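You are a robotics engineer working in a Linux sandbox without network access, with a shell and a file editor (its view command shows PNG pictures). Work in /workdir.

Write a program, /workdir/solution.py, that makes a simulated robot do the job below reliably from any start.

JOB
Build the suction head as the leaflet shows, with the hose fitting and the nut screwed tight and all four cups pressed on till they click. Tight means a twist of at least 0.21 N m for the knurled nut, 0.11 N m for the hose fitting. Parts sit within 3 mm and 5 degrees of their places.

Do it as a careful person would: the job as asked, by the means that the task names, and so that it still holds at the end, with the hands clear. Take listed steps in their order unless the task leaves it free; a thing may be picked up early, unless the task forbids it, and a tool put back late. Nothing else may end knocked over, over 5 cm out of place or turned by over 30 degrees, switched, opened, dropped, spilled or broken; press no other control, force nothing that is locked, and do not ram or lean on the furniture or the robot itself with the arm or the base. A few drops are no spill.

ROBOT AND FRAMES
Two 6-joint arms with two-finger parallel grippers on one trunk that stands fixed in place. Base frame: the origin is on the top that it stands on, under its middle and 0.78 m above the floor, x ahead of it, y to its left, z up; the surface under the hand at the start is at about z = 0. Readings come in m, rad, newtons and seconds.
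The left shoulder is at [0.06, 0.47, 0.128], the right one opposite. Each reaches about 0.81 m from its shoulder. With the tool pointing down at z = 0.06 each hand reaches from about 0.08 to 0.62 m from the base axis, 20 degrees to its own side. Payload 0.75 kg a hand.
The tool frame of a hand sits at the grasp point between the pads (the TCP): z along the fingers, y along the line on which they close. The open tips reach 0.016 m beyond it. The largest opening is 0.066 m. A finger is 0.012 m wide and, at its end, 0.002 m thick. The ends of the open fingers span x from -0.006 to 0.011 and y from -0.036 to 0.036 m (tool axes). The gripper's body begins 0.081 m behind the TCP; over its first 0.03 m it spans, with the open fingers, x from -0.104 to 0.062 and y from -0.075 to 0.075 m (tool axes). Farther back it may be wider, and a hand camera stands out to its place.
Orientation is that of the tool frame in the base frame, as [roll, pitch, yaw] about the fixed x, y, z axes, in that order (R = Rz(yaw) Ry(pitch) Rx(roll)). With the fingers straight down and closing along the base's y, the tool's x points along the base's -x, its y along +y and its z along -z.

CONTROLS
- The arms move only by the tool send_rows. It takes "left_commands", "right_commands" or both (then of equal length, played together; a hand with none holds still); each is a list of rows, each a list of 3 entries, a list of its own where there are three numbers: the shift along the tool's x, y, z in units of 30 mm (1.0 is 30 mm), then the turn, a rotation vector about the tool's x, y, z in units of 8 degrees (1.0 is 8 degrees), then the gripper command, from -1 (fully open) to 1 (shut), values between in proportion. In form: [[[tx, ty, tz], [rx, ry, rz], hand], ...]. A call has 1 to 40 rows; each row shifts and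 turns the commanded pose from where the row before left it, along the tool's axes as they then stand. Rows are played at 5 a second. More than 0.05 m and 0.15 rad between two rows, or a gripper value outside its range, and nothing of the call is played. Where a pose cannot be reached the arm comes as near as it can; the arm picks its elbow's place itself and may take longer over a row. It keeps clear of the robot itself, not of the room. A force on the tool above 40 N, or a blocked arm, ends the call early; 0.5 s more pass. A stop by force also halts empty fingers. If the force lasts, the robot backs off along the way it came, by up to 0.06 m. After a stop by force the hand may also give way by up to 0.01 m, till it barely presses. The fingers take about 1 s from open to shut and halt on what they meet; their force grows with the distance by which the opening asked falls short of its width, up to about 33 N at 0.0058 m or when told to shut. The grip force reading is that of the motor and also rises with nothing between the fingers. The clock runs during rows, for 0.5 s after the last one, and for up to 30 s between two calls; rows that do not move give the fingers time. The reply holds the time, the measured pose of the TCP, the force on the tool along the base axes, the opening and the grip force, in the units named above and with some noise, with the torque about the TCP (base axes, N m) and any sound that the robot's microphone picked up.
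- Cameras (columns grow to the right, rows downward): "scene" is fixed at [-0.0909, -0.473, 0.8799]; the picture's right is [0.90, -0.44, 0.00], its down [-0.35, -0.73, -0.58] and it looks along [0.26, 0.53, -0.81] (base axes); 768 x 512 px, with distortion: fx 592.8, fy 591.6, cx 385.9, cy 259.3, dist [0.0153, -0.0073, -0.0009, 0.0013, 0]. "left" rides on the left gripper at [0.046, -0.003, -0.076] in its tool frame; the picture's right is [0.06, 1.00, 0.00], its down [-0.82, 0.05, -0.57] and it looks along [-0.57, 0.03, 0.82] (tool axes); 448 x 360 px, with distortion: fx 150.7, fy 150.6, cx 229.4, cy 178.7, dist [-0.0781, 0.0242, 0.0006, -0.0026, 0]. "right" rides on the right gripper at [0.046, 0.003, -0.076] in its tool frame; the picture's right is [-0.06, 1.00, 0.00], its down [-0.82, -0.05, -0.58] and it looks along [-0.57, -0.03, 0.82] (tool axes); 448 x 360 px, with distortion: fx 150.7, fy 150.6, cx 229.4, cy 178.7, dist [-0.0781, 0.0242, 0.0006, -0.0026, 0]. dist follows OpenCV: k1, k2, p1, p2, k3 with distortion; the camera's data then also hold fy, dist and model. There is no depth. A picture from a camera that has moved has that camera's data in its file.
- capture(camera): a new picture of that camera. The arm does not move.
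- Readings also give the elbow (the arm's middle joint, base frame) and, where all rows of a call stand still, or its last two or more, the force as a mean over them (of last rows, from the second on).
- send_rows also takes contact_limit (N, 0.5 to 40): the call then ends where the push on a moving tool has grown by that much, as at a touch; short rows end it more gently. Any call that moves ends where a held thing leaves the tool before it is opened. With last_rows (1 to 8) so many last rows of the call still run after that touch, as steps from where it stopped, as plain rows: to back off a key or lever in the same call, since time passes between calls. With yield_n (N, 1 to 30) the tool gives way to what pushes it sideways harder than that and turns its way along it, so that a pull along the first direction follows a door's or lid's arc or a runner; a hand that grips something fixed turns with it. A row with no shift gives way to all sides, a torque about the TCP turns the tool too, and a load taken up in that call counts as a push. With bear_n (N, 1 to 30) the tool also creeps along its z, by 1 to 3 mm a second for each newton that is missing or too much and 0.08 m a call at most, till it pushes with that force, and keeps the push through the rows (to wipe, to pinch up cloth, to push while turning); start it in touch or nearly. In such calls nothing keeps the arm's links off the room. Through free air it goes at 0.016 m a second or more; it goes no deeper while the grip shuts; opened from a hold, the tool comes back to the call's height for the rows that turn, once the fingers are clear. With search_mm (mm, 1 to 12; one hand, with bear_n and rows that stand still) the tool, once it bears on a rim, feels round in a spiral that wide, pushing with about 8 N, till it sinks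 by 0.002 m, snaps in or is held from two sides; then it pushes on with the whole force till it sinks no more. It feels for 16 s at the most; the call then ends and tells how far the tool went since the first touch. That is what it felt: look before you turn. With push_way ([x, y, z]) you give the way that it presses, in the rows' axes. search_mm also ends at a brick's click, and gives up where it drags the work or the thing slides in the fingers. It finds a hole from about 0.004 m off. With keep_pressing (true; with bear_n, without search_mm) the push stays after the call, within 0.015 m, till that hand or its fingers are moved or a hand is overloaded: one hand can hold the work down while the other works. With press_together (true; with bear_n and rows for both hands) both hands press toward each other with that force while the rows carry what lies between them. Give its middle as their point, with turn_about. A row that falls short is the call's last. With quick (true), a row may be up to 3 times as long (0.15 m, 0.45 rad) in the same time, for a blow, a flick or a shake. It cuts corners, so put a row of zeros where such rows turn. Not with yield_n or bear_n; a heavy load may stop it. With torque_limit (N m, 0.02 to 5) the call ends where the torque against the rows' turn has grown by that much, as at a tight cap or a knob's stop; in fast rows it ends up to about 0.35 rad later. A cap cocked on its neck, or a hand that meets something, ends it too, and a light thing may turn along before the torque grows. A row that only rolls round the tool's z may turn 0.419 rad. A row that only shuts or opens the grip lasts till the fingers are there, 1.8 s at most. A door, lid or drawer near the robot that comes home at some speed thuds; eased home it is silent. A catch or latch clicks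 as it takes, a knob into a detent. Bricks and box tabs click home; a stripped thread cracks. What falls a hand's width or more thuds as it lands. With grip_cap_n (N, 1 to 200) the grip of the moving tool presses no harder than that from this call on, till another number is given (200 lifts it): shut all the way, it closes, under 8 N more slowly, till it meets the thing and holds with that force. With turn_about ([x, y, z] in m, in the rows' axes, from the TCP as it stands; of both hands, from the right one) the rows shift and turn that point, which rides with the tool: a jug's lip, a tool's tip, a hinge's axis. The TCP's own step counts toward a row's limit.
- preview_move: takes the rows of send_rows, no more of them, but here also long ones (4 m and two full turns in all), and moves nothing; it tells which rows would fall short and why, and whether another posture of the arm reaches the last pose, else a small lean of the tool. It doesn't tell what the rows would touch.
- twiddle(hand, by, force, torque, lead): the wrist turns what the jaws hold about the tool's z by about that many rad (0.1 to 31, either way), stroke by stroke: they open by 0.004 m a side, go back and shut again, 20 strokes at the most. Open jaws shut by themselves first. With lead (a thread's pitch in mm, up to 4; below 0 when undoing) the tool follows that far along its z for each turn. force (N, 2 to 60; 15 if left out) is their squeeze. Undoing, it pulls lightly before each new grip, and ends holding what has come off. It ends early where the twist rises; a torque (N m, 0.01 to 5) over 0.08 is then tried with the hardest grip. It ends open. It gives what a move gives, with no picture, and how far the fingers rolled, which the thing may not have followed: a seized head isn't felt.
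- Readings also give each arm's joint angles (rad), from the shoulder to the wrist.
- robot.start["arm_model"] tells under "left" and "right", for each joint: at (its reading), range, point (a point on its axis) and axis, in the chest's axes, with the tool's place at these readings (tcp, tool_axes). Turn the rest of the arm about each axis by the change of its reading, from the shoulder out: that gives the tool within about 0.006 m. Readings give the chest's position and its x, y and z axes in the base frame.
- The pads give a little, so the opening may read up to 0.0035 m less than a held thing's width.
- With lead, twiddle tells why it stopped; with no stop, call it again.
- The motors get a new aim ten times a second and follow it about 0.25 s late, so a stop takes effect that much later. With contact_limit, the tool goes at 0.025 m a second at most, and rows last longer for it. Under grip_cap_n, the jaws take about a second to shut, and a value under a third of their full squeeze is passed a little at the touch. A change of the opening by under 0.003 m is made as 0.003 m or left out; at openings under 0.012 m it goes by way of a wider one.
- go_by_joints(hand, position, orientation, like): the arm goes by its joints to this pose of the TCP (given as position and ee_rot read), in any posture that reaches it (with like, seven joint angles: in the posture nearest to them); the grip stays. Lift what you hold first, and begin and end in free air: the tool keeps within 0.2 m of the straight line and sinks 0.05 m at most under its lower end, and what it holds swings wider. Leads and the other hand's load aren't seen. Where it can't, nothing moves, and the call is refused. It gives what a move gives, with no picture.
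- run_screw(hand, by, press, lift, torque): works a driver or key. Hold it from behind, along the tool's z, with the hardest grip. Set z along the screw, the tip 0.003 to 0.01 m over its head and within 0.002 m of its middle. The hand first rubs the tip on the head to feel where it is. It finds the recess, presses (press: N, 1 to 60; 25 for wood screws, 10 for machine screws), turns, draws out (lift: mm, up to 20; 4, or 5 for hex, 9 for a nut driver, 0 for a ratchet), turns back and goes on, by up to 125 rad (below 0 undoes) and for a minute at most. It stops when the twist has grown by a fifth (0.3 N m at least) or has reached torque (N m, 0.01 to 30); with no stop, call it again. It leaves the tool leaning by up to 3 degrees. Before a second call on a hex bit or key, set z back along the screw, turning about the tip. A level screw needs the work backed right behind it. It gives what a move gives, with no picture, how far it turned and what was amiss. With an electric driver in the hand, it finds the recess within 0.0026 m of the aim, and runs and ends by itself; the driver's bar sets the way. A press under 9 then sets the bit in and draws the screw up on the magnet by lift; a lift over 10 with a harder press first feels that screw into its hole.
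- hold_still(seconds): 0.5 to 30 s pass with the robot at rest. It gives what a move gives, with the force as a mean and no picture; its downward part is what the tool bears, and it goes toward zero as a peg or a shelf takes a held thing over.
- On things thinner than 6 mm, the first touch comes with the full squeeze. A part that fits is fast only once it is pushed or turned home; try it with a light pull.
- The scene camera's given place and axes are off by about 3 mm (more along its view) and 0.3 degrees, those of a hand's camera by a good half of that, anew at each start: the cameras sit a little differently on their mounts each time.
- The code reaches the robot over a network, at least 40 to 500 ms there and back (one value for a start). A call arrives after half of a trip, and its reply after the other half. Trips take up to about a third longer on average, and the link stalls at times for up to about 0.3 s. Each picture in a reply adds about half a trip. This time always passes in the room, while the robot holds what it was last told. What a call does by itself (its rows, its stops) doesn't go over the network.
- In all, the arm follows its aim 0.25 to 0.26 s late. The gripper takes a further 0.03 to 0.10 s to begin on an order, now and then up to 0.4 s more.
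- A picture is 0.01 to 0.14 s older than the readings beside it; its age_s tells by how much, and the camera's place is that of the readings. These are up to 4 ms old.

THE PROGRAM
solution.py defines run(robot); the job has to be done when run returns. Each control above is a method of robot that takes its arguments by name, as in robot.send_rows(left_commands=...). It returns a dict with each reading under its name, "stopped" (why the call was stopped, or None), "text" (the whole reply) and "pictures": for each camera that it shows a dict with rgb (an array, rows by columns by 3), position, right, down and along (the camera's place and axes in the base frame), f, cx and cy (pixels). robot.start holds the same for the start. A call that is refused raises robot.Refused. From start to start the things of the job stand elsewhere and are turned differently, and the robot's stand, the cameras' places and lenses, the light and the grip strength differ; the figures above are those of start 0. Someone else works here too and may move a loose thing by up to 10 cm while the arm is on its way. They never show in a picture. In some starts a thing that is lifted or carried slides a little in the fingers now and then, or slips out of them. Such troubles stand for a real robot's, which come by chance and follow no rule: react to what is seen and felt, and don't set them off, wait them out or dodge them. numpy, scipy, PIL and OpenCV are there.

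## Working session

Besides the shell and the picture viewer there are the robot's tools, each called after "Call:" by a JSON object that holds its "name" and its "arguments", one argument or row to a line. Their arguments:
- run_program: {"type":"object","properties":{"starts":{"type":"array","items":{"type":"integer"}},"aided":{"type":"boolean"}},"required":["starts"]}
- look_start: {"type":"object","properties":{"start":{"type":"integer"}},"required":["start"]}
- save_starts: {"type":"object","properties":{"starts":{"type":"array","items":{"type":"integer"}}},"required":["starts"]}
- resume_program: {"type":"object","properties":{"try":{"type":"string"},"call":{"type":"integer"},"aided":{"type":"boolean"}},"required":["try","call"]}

Start 0 reads:
clock: 0.0
left_position: [0.3345, 0.1097, 0.2271]
left_ee_rot: [3.127, -0.01, 3.136]
left_force: [-0.2, 0.0, -0.8]
left_ft_torque: [-0.01, -0.05, -0.01]
left_finger_gap: 0.066
left_finger_force: 0.1
left_joint angles: [0.92, 0.349, 0.0, 1.096, 0.002, 1.714, 0.913]
left_elbow: [0.1561, 0.3442, 0.3902]
right_position: [0.3817, -0.3048, 0.2284]
right_ee_rot: [-3.135, -0.014, -3.14]
right_force: [-0.3, -0.1, -0.5]
right_ft_torque: [0.01, -0.05, -0.01]
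right_finger_gap: 0.066
right_finger_force: 0.1
right_joint angles: [0.475, 0.017, 0.0, 1.55, 0.0, 1.59, 0.471]
right_elbow: [0.1178, -0.4401, 0.427]
chest position: [-0.0002, -0.0001, 0.1279]
chest axes: [[1.0, -0.0002, 0.0], [0.0002, 1.0, 0.0], [0.0, 0.0, 1.0]]
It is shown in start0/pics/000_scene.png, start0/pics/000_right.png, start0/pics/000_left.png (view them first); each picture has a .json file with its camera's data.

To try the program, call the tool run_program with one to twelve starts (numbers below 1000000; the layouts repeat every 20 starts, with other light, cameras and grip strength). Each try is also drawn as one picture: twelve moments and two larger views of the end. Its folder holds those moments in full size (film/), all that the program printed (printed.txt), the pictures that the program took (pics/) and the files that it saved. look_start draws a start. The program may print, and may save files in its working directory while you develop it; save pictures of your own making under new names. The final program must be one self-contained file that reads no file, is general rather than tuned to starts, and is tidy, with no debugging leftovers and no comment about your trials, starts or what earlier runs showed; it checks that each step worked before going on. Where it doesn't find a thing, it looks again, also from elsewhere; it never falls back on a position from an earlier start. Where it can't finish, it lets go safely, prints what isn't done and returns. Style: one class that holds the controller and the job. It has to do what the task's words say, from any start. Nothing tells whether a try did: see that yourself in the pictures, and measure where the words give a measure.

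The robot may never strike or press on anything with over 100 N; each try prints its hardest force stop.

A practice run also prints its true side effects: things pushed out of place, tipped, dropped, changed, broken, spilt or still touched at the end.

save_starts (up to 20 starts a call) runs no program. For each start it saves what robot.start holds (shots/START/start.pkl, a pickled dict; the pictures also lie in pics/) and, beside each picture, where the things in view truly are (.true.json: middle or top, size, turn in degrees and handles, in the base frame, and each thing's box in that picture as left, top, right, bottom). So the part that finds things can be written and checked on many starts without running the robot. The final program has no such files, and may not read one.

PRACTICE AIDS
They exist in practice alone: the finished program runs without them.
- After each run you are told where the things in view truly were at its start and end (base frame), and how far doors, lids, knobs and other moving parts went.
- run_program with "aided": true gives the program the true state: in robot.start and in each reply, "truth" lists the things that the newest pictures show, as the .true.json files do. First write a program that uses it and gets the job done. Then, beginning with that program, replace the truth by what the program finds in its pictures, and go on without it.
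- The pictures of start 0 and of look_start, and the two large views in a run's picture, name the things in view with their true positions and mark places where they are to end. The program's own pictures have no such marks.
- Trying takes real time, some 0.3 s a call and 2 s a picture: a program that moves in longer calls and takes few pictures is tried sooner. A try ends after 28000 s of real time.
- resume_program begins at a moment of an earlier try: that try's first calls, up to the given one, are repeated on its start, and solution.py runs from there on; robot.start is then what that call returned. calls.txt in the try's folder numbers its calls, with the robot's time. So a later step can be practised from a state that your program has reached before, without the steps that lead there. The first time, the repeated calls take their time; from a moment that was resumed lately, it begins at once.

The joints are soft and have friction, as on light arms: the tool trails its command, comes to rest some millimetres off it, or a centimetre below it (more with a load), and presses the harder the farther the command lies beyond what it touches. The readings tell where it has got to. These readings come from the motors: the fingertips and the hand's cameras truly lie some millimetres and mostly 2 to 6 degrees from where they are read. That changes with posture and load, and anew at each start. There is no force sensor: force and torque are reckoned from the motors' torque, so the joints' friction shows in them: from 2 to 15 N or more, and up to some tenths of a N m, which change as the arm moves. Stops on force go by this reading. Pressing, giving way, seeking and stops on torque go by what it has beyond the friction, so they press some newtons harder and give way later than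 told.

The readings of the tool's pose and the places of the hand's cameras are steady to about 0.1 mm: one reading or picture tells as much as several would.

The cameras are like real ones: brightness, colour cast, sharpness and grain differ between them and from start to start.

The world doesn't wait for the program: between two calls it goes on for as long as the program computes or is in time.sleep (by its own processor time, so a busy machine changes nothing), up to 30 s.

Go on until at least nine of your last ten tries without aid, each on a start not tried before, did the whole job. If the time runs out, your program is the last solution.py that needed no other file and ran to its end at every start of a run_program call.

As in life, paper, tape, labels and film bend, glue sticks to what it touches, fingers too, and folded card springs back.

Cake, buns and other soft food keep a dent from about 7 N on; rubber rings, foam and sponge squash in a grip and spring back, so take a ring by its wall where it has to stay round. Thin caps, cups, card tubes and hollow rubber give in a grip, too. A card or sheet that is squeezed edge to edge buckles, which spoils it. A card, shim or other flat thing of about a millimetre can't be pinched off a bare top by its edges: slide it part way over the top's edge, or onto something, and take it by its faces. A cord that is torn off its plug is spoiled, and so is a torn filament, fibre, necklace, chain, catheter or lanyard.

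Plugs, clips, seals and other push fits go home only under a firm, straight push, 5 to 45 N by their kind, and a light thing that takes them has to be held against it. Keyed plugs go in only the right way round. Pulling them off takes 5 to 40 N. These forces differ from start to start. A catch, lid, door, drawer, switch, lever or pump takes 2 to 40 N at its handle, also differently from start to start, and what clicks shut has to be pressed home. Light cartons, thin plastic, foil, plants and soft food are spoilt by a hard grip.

```bash
cd /workdir; ls -laR . | head -50; cat start0/pics/*.json; nproc; free -g; python3 -V
```

```text
.:
total 16
drwxr-xr-x  4 agent agent 4096 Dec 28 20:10 .
drwxr-xr-x 22 root  root  4096 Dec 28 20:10 ..
drwxr-xr-x  2 agent agent 4096 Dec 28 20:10 pics
drwxr-xr-x  3 agent agent 4096 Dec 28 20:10 start0

./pics:
total 8
drwxr-xr-x 2 agent agent 4096 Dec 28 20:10 .
drwxr-xr-x 4 agent agent 4096 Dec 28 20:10 ..

./start0:
total 12
drwxr-xr-x 3 agent agent 4096 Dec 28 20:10 .
drwxr-xr-x 4 agent agent 4096 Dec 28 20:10 ..
drwxr-xr-x 2 agent agent 4096 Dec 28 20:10 pics

./start0/pics:
total 1024
drwxr-xr-x 2 agent agent   4096 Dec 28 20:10 .
drwxr-xr-x 3 agent agent   4096 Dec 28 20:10 ..
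-rw-r--r-- 1 agent agent    275 Jan  1  1970 000_left.json
-rw-r--r-- 1 agent agent 220568 Jan  1  1970 000_left.png
-rw-r--r-- 1 agent agent    278 Jan  1  1970 000_right.json
-rw-r--r-- 1 agent agent 247639 Jan  1  1970 000_right.png
-rw-r--r-- 1 agent agent    278 Jan  1  1970 000_scene.json
-rw-r--r-- 1 agent agent 555096 Jan  1  1970 000_scene.png
{"position": [0.2889, 0.1069, 0.3039], "right": [-0.0535, 0.9984, 0.013], "down": [0.8232, 0.0367, 0.5665], "along": [0.5651, 0.041, -0.8239], "f": 150.7, "cx": 229.4, "cy": 178.7, "fy": 150.6, "dist": [-0.0781, 0.0242, 0.0006, -0.0026, 0], "model": "radial", "age_s": 0.023}{"position": [0.3359, -0.3022, 0.3048], "right": [0.0579, 0.9983, -0.0089], "down": [0.8249, -0.0428, 0.5637], "along": [0.5623, -0.04, -0.8259], "f": 150.7, "cx": 229.4, "cy": 178.7, "fy": 150.6, "dist": [-0.0781, 0.0242, 0.0006, -0.0026, 0], "model": "radial", "age_s": 0.017}{"position": [-0.0909, -0.473, 0.8799], "right": [0.8994, -0.4372, 0.0], "down": [-0.3548, -0.7299, -0.5843], "along": [0.2555, 0.5255, -0.8115], "f": 592.8, "cx": 385.9, "cy": 259.3, "fy": 591.6, "dist": [0.0153, -0.0073, -0.0009, 0.0013, 0], "model": "radial", "age_s": 0.068}2
               total        used        free      shared  buff/cache   available
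Mem:               3           0           3           0           0           3
Swap:              0           0           0
Python 3.13.15
```

View /workdir/start0/pics/000_scene.png

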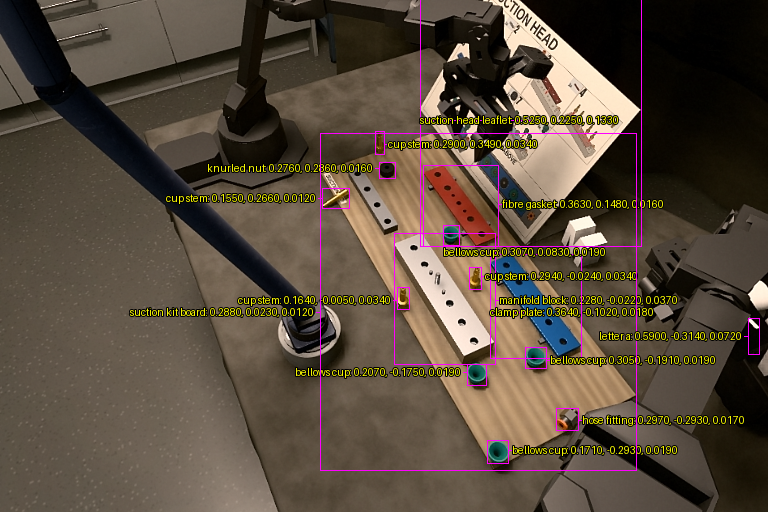

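View /workdir/start0/pics/000_right.png

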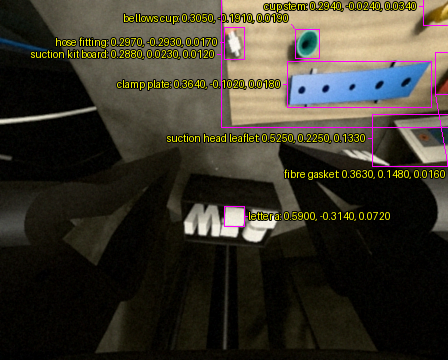

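View /workdir/start0/pics/000_left.png

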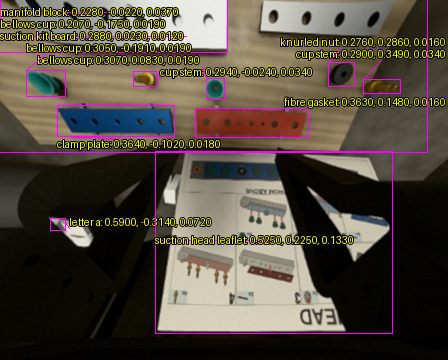

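Call:
{"name": "save_starts", "arguments": {
  "starts": [0,1,2,3,4,5,6,7,8,9,10,11,12,13,14,15,16,17,18,19]
}}

```text
shots/0: start.pkl, pics/000_scene.true.json, pics/000_right.true.json, pics/000_left.true.json
shots/1: start.pkl, pics/000_scene.true.json, pics/000_right.true.json, pics/000_left.true.json
shots/2: start.pkl, pics/000_scene.true.json, pics/000_right.true.json, pics/000_left.true.json
shots/3: start.pkl, pics/000_scene.true.json, pics/000_right.true.json, pics/000_left.true.json
shots/4: start.pkl, pics/000_scene.true.json, pics/000_right.true.json, pics/000_left.true.json
shots/5: start.pkl, pics/000_scene.true.json, pics/000_right.true.json, pics/000_left.true.json
shots/6: start.pkl, pics/000_scene.true.json, pics/000_right.true.json, pics/000_left.true.json
shots/7: start.pkl, pics/000_scene.true.json, pics/000_right.true.json, pics/000_left.true.json
shots/8: start.pkl, pics/000_scene.true.json, pics/000_right.true.json, pics/000_left.true.json
shots/9: start.pkl, pics/000_scene.true.json, pics/000_right.true.json, pics/000_left.true.json
shots/10: start.pkl, pics/000_scene.true.json, pics/000_right.true.json, pics/000_left.true.json
shots/11: start.pkl, pics/000_scene.true.json, pics/000_right.true.json, pics/000_left.true.json
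shots/12: start.pkl, pics/000_scene.true.json, pics/000_right.true.json, pics/000_left.true.json
shots/13: start.pkl, pics/000_scene.true.json, pics/000_right.true.json, pics/000_left.true.json
shots/14: start.pkl, pics/000_scene.true.json, pics/000_right.true.json, pics/000_left.true.json
shots/15: start.pkl, pics/000_scene.true.json, pics/000_right.true.json, pics/000_left.true.json
shots/16: start.pkl, pics/000_scene.true.json, pics/000_right.true.json, pics/000_left.true.json
shots/17: start.pkl, pics/000_scene.true.json, pics/000_right.true.json, pics/000_left.true.json
shots/18: start.pkl, pics/000_scene.true.json, pics/000_right.true.json, pics/000_left.true.json
shots/19: start.pkl, pics/000_scene.true.json, pics/000_right.true.json, pics/000_left.true.json
```

```bash
cd /workdir; ls -R shots/0; cat shots/0/pics/000_scene.true.json; python3 -c "
import pickle
d=pickle.load(open('shots/0/start.pkl','rb'))
for k,v in d.items():
    if k=='pictures':
        for c,p in v.items(): print(c,{a:(b if a!='rgb' else b.shape) for a,b in p.items()})
    else: print(k,repr(v))
"; pip list 2>/dev/null; which gcc g++ cc
```

```text
shots/0:
pics
start.pkl

shots/0/pics:
000_left.json
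000_left.png
000_left.true.json
000_right.json
000_right.png
000_right.true.json
000_scene.json
000_scene.png
000_scene.true.json
{"time_s": 0.0, "things": [{"name": "manifold block", "centre": [0.228, -0.022, 0.037], "size": [0.246, 0.056, 0.061], "yaw": -90.0, "tilt": 0, "foot_top_z": [0.006, 0.067], "box": [394, 233, 495, 364]}, {"name": "fibre gasket", "centre": [0.363, 0.148, 0.016], "size": [0.204, 0.046, 0.003], "yaw": -90.0, "tilt": 0, "foot_top_z": [0.014, 0.017], "box": [423, 165, 498, 246]}, {"name": "clamp plate", "centre": [0.364, -0.102, 0.018], "size": [0.204, 0.044, 0.008], "yaw": -90.0, "tilt": 0, "foot_top_z": [0.014, 0.022], "box": [490, 254, 581, 358]}, {"name": "cup stem", "centre": [0.155, 0.266, 0.012], "size": [0.019, 0.019, 0.056], "yaw": -152.0, "tilt": 109, "foot_top_z": [-0.007, 0.032], "box": [322, 188, 349, 208]}, {"name": "cup stem", "centre": [0.29, 0.349, 0.034], "size": [0.019, 0.019, 0.056], "yaw": -143.0, "tilt": 0, "foot_top_z": [0.006, 0.062], "box": [375, 131, 384, 154]}, {"name": "cup stem", "centre": [0.164, -0.005, 0.034], "size": [0.019, 0.019, 0.056], "yaw": -14.0, "tilt": 0, "foot_top_z": [0.006, 0.062], "box": [397, 287, 409, 309]}, {"name": "cup stem", "centre": [0.294, -0.024, 0.034], "size": [0.019, 0.019, 0.056], "yaw": -139.0, "tilt": 0, "foot_top_z": [0.006, 0.062], "box": [469, 267, 481, 289]}, {"name": "bellows cup", "centre": [0.307, 0.083, 0.019], "size": [0.03, 0.03, 0.026], "yaw": 64.0, "tilt": 0, "foot_top_z": [0.006, 0.032], "box": [443, 225, 459, 245]}, {"name": "bellows cup", "centre": [0.171, -0.293, 0.019], "size": [0.03, 0.03, 0.026], "yaw": 78.0, "tilt": 0, "foot_top_z": [0.006, 0.032], "box": [487, 440, 508, 463]}, {"name": "bellows cup", "centre": [0.305, -0.191, 0.019], "size": [0.03, 0.03, 0.026], "yaw":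 -17.0, "tilt": 0, "foot_top_z": [0.006, 0.032], "box": [525, 347, 546, 368]}, {"name": "bellows cup", "centre": [0.207, -0.175, 0.019], "size": [0.03, 0.03, 0.026], "yaw": 96.0, "tilt": 0, "foot_top_z": [0.006, 0.032], "box": [467, 364, 486, 385]}, {"name": "knurled nut", "centre": [0.276, 0.286, 0.016], "size": [0.03, 0.029, 0.02], "yaw": -76.0, "tilt": 0, "foot_top_z": [0.006, 0.026], "box": [379, 162, 395, 178]}, {"name": "hose fitting", "centre": [0.297, -0.293, 0.017], "size": [0.022, 0.025, 0.033], "yaw": -164.0, "tilt": 90, "foot_top_z": [0.006, 0.028], "box": [556, 408, 578, 430]}, {"name": "suction kit board", "centre": [0.288, 0.023, 0.012], "size": [0.66, 0.26, 0.023], "yaw": -90.0, "tilt": 0, "foot_top_z": [0.0, 0.023], "box": [320, 133, 636, 470]}, {"name": "letter a", "centre": [0.59, -0.314, 0.072], "size": [0.064, 0.04, 0.06], "yaw": -11.0, "tilt": 0, "foot_top_z": [0.042, 0.102], "box": [748, 318, 759, 354]}, {"name": "suction head leaflet", "centre": [0.525, 0.225, 0.133], "size": [0.42, 0.193, 0.265], "yaw": -90.0, "tilt": 0, "foot_top_z": [0.0, 0.265], "box": [420, -1, 641, 246]}]}stopped None
text 'clock: 0.0\nleft_position: [0.3345, 0.1097, 0.2271]\nleft_ee_rot: [3.127, -0.01, 3.136]\nleft_force: [-0.2, 0.0, -0.8]\nleft_ft_torque: [-0.01, -0.05, -0.01]\nleft_finger_gap: 0.066\nleft_finger_force: 0.1\nleft_joint angles: [0.92, 0.349, 0.0, 1.096, 0.002, 1.714, 0.913]\nleft_elbow: [0.1561, 0.3442, 0.3902]\nright_position: [0.3817, -0.3048, 0.2284]\nright_ee_rot: [-3.135, -0.014, -3.14]\nright_force: [-0.3, -0.1, -0.5]\nright_ft_torque: [0.01, -0.05, -0.01]\nright_finger_gap: 0.066\nright_finger_force: 0.1\nright_joint angles: [0.475, 0.017, 0.0, 1.55, 0.0, 1.59, 0.471]\nright_elbow: [0.1178, -0.4401, 0.427]\nchest position: [-0.0002, -0.0001, 0.1279]\nchest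 axes: [[1.0, -0.0002, 0.0], [0.0002, 1.0, 0.0], [0.0, 0.0, 1.0]]'
clock 0.0
left_position [0.3345, 0.1097, 0.2271]
left_ee_rot [3.127, -0.01, 3.136]
left_force [-0.2, 0.0, -0.8]
left_ft_torque [-0.01, -0.05, -0.01]
left_finger_gap 0.066
left_finger_force 0.1
left_joint angles [0.92, 0.349, 0.0, 1.096, 0.002, 1.714, 0.913]
left_elbow [0.1561, 0.3442, 0.3902]
right_position [0.3817, -0.3048, 0.2284]
right_ee_rot [-3.135, -0.014, -3.14]
right_force [-0.3, -0.1, -0.5]
right_ft_torque [0.01, -0.05, -0.01]
right_finger_gap 0.066
right_finger_force 0.1
right_joint angles [0.475, 0.017, 0.0, 1.55, 0.0, 1.59, 0.471]
right_elbow [0.1178, -0.4401, 0.427]
chest position [-0.0002, -0.0001, 0.1279]
chest axes [[1.0, -0.0002, 0.0], [0.0002, 1.0, 0.0], [0.0, 0.0, 1.0]]
scene {'position': array([-0.0909, -0.473 ,  0.8799]), 'right': array([ 0.8994, -0.4372,  0.    ]), 'down': array([-0.3548, -0.7299, -0.5843]), 'along': array([ 0.2555,  0.5255, -0.8115]), 'f': 592.8, 'cx': 385.9, 'cy': 259.3, 'fy': 591.6, 'dist': array([ 0.0153, -0.0073, -0.0009,  0.0013,  0.    ]), 'model': 'radial', 'age_s': 0.068, 'rgb': (512, 768, 3)}
right {'position': array([ 0.3359, -0.3022,  0.3048]), 'right': array([ 0.0579,  0.9983, -0.0089]), 'down': array([ 0.8249, -0.0428,  0.5637]), 'along': array([ 0.5623, -0.04  , -0.8259]), 'f': 150.7, 'cx': 229.4, 'cy': 178.7, 'fy': 150.6, 'dist': array([-0.0781,  0.0242,  0.0006, -0.0026,  0.    ]), 'model': 'radial', 'age_s': 0.017, 'rgb': (360, 448, 3)}
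left {'position': array([0.2889, 0.1069, 0.3039]), 'right': array([-0.0535,  0.9984,  0.013 ]), 'down': array([0.8232, 0.0367, 0.5665]), 'along': array([ 0.5651,  0.041 , -0.8239]), 'f': 150.7, 'cx': 229.4, 'cy': 178.7, 'fy': 150.6, 'dist': array([-0.0781,  0.0242,  0.0006, -0.0026,  0.    ]), 'model': 'radial', 'age_s': 0.023, 'rgb': (360, 448, 3)}
arm_model {'left': {'at': [0.91909, 0.34941, 0.0, 1.09642, 0.00087, 1.71339, 0.91298], 'range': [[-3.05433, 3.05433], [-1.81514, 1.22173], [0.0, 0.0], [0.03491, 3.10669], [-3.05433, 3.05433], [-1.8326, 2.19911], [-3.05433, 3.05433]], 'point': [[0.06, 0.47, -0.048], [0.06, 0.47, 0.0], [0.06, 0.47, 0.0], [0.1562, 0.3438, 0.2615], [0.2766, 0.1861, 0.2864], [0.3368, 0.1072, 0.2989], [0.3356, 0.1086, 0.1942]], 'axis': [[0.0, 0.0, -1.0], [0.7951, 0.6065, 0.0], [0.0, 0.0, 0.0], [0.7951, 0.6065, 0.0], [-0.6018, 0.7889, -0.1246], [0.7952, 0.6064, -0.0009], [0.0114, -0.0134, 0.9998]], 'slides': [False, False, False, False, False, False, False], 'tcp': [0.3345, 0.1099, 0.0992], 'tool_axes': [[-0.9999, 0.0055, 0.0107], [0.0056, 0.9999, 0.0134], [-0.0106, 0.0134, -0.9999]]}, 'right': {'at': [0.47456, 0.01763, 0.0, 1.54968, 0.00017, 1.59034, 0.47141], 'range': [[-3.05433, 3.05433], [-1.81514, 1.22173], [0.0, 0.0], [0.03491, 3.10669], [-3.05433, 3.05433], [-1.8326, 2.19911], [-3.05433, 3.05433]], 'point': [[0.06, -0.47, -0.048], [0.06, -0.47, 0.0], [0.06, -0.47, 0.0], [0.1177, -0.4404, 0.2989], [0.2956, -0.349, 0.2996], [0.3845, -0.3033, 0.3], [0.383, -0.3041, 0.1953]], 'axis': [[0.0, 0.0, 1.0], [-0.4569, 0.8895, 0.0], [0.0, 0.0, 0.0], [-0.4569, 0.8895, 0.0], [0.8895, 0.4569, 0.0035], [-0.4569, 0.8895, 0.0001], [-0.0144, -0.0072, -0.9999]], 'slides': [False, False, False, False, False, False, False], 'tcp': [0.3817, -0.3047, 0.1003], 'tool_axes':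 [[-0.9999, -0.0022, 0.0136], [-0.0023, 1.0, -0.0072], [-0.0136, -0.0072, -0.9999]]}}which: no gcc in (/usr/local/sbin:/usr/local/bin:/usr/sbin:/usr/bin:/sbin:/bin)
which: no g++ in (/usr/local/sbin:/usr/local/bin:/usr/sbin:/usr/bin:/sbin:/bin)
which: no cc in (/usr/local/sbin:/usr/local/bin:/usr/sbin:/usr/bin:/sbin:/bin)
```

View /workdir/shots/0/pics/000_scene.png

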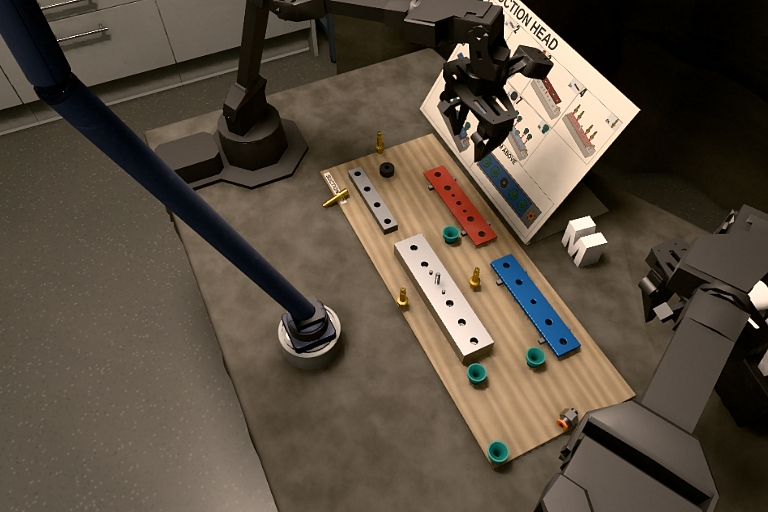

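```bash
cd /workdir; mkdir -p v; cat > mont.py <<'E'
import sys
from PIL import Image
def mont(files,out,cols=2,scale=1.0,crop=None):
    ims=[Image.open(f).convert('RGB') for f in files]
    if crop: ims=[i.crop(crop) for i in ims]
    ims=[i.resize((int(i.width*scale),int(i.height*scale)),Image.LANCZOS) for i in ims]
    w=max(i.width for i in ims);h=max(i.height for i in ims)
    rows=(len(ims)+cols-1)//cols
    M=Image.new('RGB',(w*cols,h*rows))
    for k,i in enumerate(ims): M.paste(i,((k%cols)*w,(k//cols)*h))
    M.save(out)
E
python3 -c "
from mont import *
for j in range(4):
    mont([f'shots/{i}/pics/000_scene.png' for i in range(1+j*6,min(20,7+j*6))],f'v/m{j}.png',2,1.0)
"
python3 - <<'E'
import json
for s in range(20):
    d={}
    print('---',s)
    for t in json.load(open(f'/workdir/shots/{s}/pics/000_scene.true.json'))['things']:
        print('  ',t['name'][:14].ljust(14),t['centre'],t['size'] if s<2 or t['name'] not in ('cup stem','bellows cup','knurled nut','fibre gasket','clamp plate','suction head leaflet') else '',t['yaw'],t['tilt']) if s<6 else None
E
```

```text
--- 0
   manifold block [0.228, -0.022, 0.037] [0.246, 0.056, 0.061] -90.0 0
   fibre gasket   [0.363, 0.148, 0.016] [0.204, 0.046, 0.003] -90.0 0
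   clamp plate    [0.364, -0.102, 0.018] [0.204, 0.044, 0.008] -90.0 0
   cup stem       [0.155, 0.266, 0.012] [0.019, 0.019, 0.056] -152.0 109
   cup stem       [0.29, 0.349, 0.034] [0.019, 0.019, 0.056] -143.0 0
   cup stem       [0.164, -0.005, 0.034] [0.019, 0.019, 0.056] -14.0 0
   cup stem       [0.294, -0.024, 0.034] [0.019, 0.019, 0.056] -139.0 0
   bellows cup    [0.307, 0.083, 0.019] [0.03, 0.03, 0.026] 64.0 0
   bellows cup    [0.171, -0.293, 0.019] [0.03, 0.03, 0.026] 78.0 0
   bellows cup    [0.305, -0.191, 0.019] [0.03, 0.03, 0.026] -17.0 0
   bellows cup    [0.207, -0.175, 0.019] [0.03, 0.03, 0.026] 96.0 0
   knurled nut    [0.276, 0.286, 0.016] [0.03, 0.029, 0.02] -76.0 0
   hose fitting   [0.297, -0.293, 0.017] [0.022, 0.025, 0.033] -164.0 90
   suction kit bo [0.288, 0.023, 0.012] [0.66, 0.26, 0.023] -90.0 0
   letter a       [0.59, -0.314, 0.072] [0.064, 0.04, 0.06] -11.0 0
   suction head l [0.525, 0.225, 0.133] [0.42, 0.193, 0.265] -90.0 0
--- 1
   manifold block [0.281, -0.002, 0.037] [0.246, 0.056, 0.061] -116.0 0
   fibre gasket   [0.417, 0.107, 0.016] [0.204, 0.046, 0.003] -90.0 0
   clamp plate    [0.417, -0.143, 0.018] [0.204, 0.044, 0.008] -90.0 0
   cup stem       [0.297, 0.295, 0.034] [0.019, 0.019, 0.056] -4.0 0
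   cup stem       [0.351, 0.352, 0.008] [0.019, 0.019, 0.056] 163.0 99
   cup stem       [0.332, 0.212, 0.034] [0.019, 0.019, 0.056] 57.0 0
   cup stem       [0.247, 0.32, 0.028] [0.019, 0.019, 0.056] 17.0 0
   bellows cup    [0.291, -0.257, 0.019] [0.03, 0.03, 0.026] 177.0 0
   bellows cup    [0.305, -0.323, 0.019] [0.03, 0.03, 0.026] 60.0 0
   bellows cup    [0.457, -0.31, 0.019] [0.03, 0.03, 0.026] 83.0 0
   bellows cup    [0.235, -0.371, 0.012] [0.03, 0.03, 0.026] -173.0 72
   knurled nut    [0.434, 0.248, 0.016] [0.03, 0.029, 0.02] 62.0 0
   hose fitting   [0.204, -0.195, 0.014] [0.022, 0.025, 0.033] -171.0 53
   suction kit bo [0.342, -0.018, 0.012] [0.66, 0.26, 0.023] -90.0 0
   suction head l [0.575, 0.175, 0.133] [0.42, 0.193, 0.265] -90.0 0
   letter m       [0.561, -0.088, 0.03] [0.063, 0.04, 0.06] -98.0 0
--- 2
   manifold block [0.232, -0.013, 0.037] [0.246, 0.056, 0.061] -90.0 0
   fibre gasket   [0.367, 0.157, 0.016]  -90.0 0
   clamp plate    [0.367, -0.093, 0.018]  -90.0 0
   cup stem       [0.329, 0.304, 0.034]  152.0 0
   cup stem       [0.262, 0.411, 0.008]  172.0 99
   cup stem       [0.173, 0.234, 0.034]  17.0 0
   cup stem       [0.122, -0.158, 0.008]  95.0 99
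   bellows cup    [0.294, -0.16, 0.019]  156.0 0
   bellows cup    [0.307, -0.037, 0.019]  58.0 0
   bellows cup    [0.272, -0.229, 0.019]  38.0 0
   bellows cup    [0.446, -0.228, 0.012]  -151.0 73
   knurled nut    [0.152, 0.129, 0.013]  -52.0 25
   hose fitting   [0.184, -0.266, 0.017] [0.022, 0.025, 0.033] -37.0 90
   suction kit bo [0.292, 0.032, 0.012] [0.66, 0.26, 0.023] -90.0 0
   letter m       [0.511, -0.038, 0.03] [0.063, 0.04, 0.06] -98.0 0
   letter a       [0.59, -0.314, 0.072] [0.064, 0.04, 0.06] -11.0 0
--- 3
   manifold block [0.232, -0.013, 0.037] [0.246, 0.056, 0.061] -90.0 0
   fibre gasket   [0.367, 0.157, 0.016]  -90.0 0
   clamp plate    [0.367, -0.093, 0.018]  -90.0 0
   cup stem       [0.305, 0.164, 0.034]  -84.0 0
   cup stem       [0.153, 0.15, 0.028]  13.0 0
   cup stem       [0.299, 0.354, 0.034]  119.0 0
   cup stem       [0.249, 0.349, 0.034]  -97.0 0
   bellows cup    [0.185, -0.294, 0.019]  39.0 0
   bellows cup    [0.383, -0.295, 0.019]  39.0 0
   bellows cup    [0.286, -0.181, 0.019]  -112.0 0
   bellows cup    [0.3, -0.105, 0.019]  -33.0 0
   knurled nut    [0.169, 0.096, 0.016]  79.0 0
   hose fitting   [0.358, -0.227, 0.017] [0.022, 0.025, 0.033] 145.0 90
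   suction kit bo [0.292, 0.032, 0.012] [0.66, 0.26, 0.023] -90.0 0
   suction head l [0.525, 0.225, 0.133]  -90.0 0
   letter m       [0.511, -0.038, 0.03] [0.063, 0.04, 0.06] -98.0 0
--- 4
   manifold block [0.232, -0.063, 0.037] [0.246, 0.056, 0.061] -90.0 0
   fibre gasket   [0.367, 0.107, 0.016]  -90.0 0
   clamp plate    [0.367, -0.143, 0.018]  -90.0 0
   cup stem       [0.205, 0.35, 0.008]  -5.0 99
   cup stem       [0.244, 0.113, 0.034]  69.0 5
   cup stem       [0.309, 0.038, 0.034]  94.0 0
   cup stem       [0.122, 0.171, 0.008]  46.0 99
   bellows cup    [0.358, -0.317, 0.019]  175.0 0
   bellows cup    [0.216, -0.319, 0.019]  -179.0 0
   bellows cup    [0.288, -0.251, 0.019]  -122.0 0
   bellows cup    [0.304, -0.045, 0.019]  -6.0 0
   knurled nut    [0.165, 0.035, 0.016]  -160.0 0
   hose fitting   [0.39, -0.277, 0.017] [0.022, 0.025, 0.033] 97.0 90
   suction head l [0.525, 0.175, 0.133]  -90.0 0
   suction kit bo [0.292, -0.018, 0.012] [0.66, 0.26, 0.023] -90.0 0
   letter m       [0.511, -0.088, 0.03] [0.063, 0.04, 0.06] -98.0 0
--- 5
   manifold block [0.217, -0.044, 0.035] [0.246, 0.056, 0.061] 19.0 1
   fibre gasket   [0.41, 0.044, 0.016]  -90.0 0
   clamp plate    [0.411, -0.206, 0.018]  -90.0 0
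   cup stem       [0.224, 0.159, 0.034]  96.0 0
   cup stem       [0.222, 0.059, 0.034]  -114.0 0
   cup stem       [0.431, 0.18, 0.034]  -67.0 0
   cup stem       [0.357, 0.207, 0.034]  146.0 0
   bellows cup    [0.354, -0.293, 0.019]  135.0 0
   bellows cup    [0.3, -0.223, 0.019]  150.0 0
   bellows cup    [0.399, -0.367, 0.019]  12.0 0
   bellows cup    [0.233, -0.228, 0.019]  10.0 0
   knurled nut    [0.324, 0.125, 0.016]  33.0 0
   hose fitting   [0.447, -0.395, 0.017] [0.022, 0.025, 0.033] -86.0 90
   suction head l [0.575, 0.125, 0.133]  -90.0 0
   suction kit bo [0.335, -0.082, 0.012] [0.66, 0.26, 0.023] -90.0 0
   letter m       [0.561, -0.138, 0.03] [0.063, 0.04, 0.06] -98.0 0
--- 6
--- 7
--- 8
--- 9
--- 10
--- 11
--- 12
--- 13
--- 14
--- 15
--- 16
--- 17
--- 18
--- 19
```

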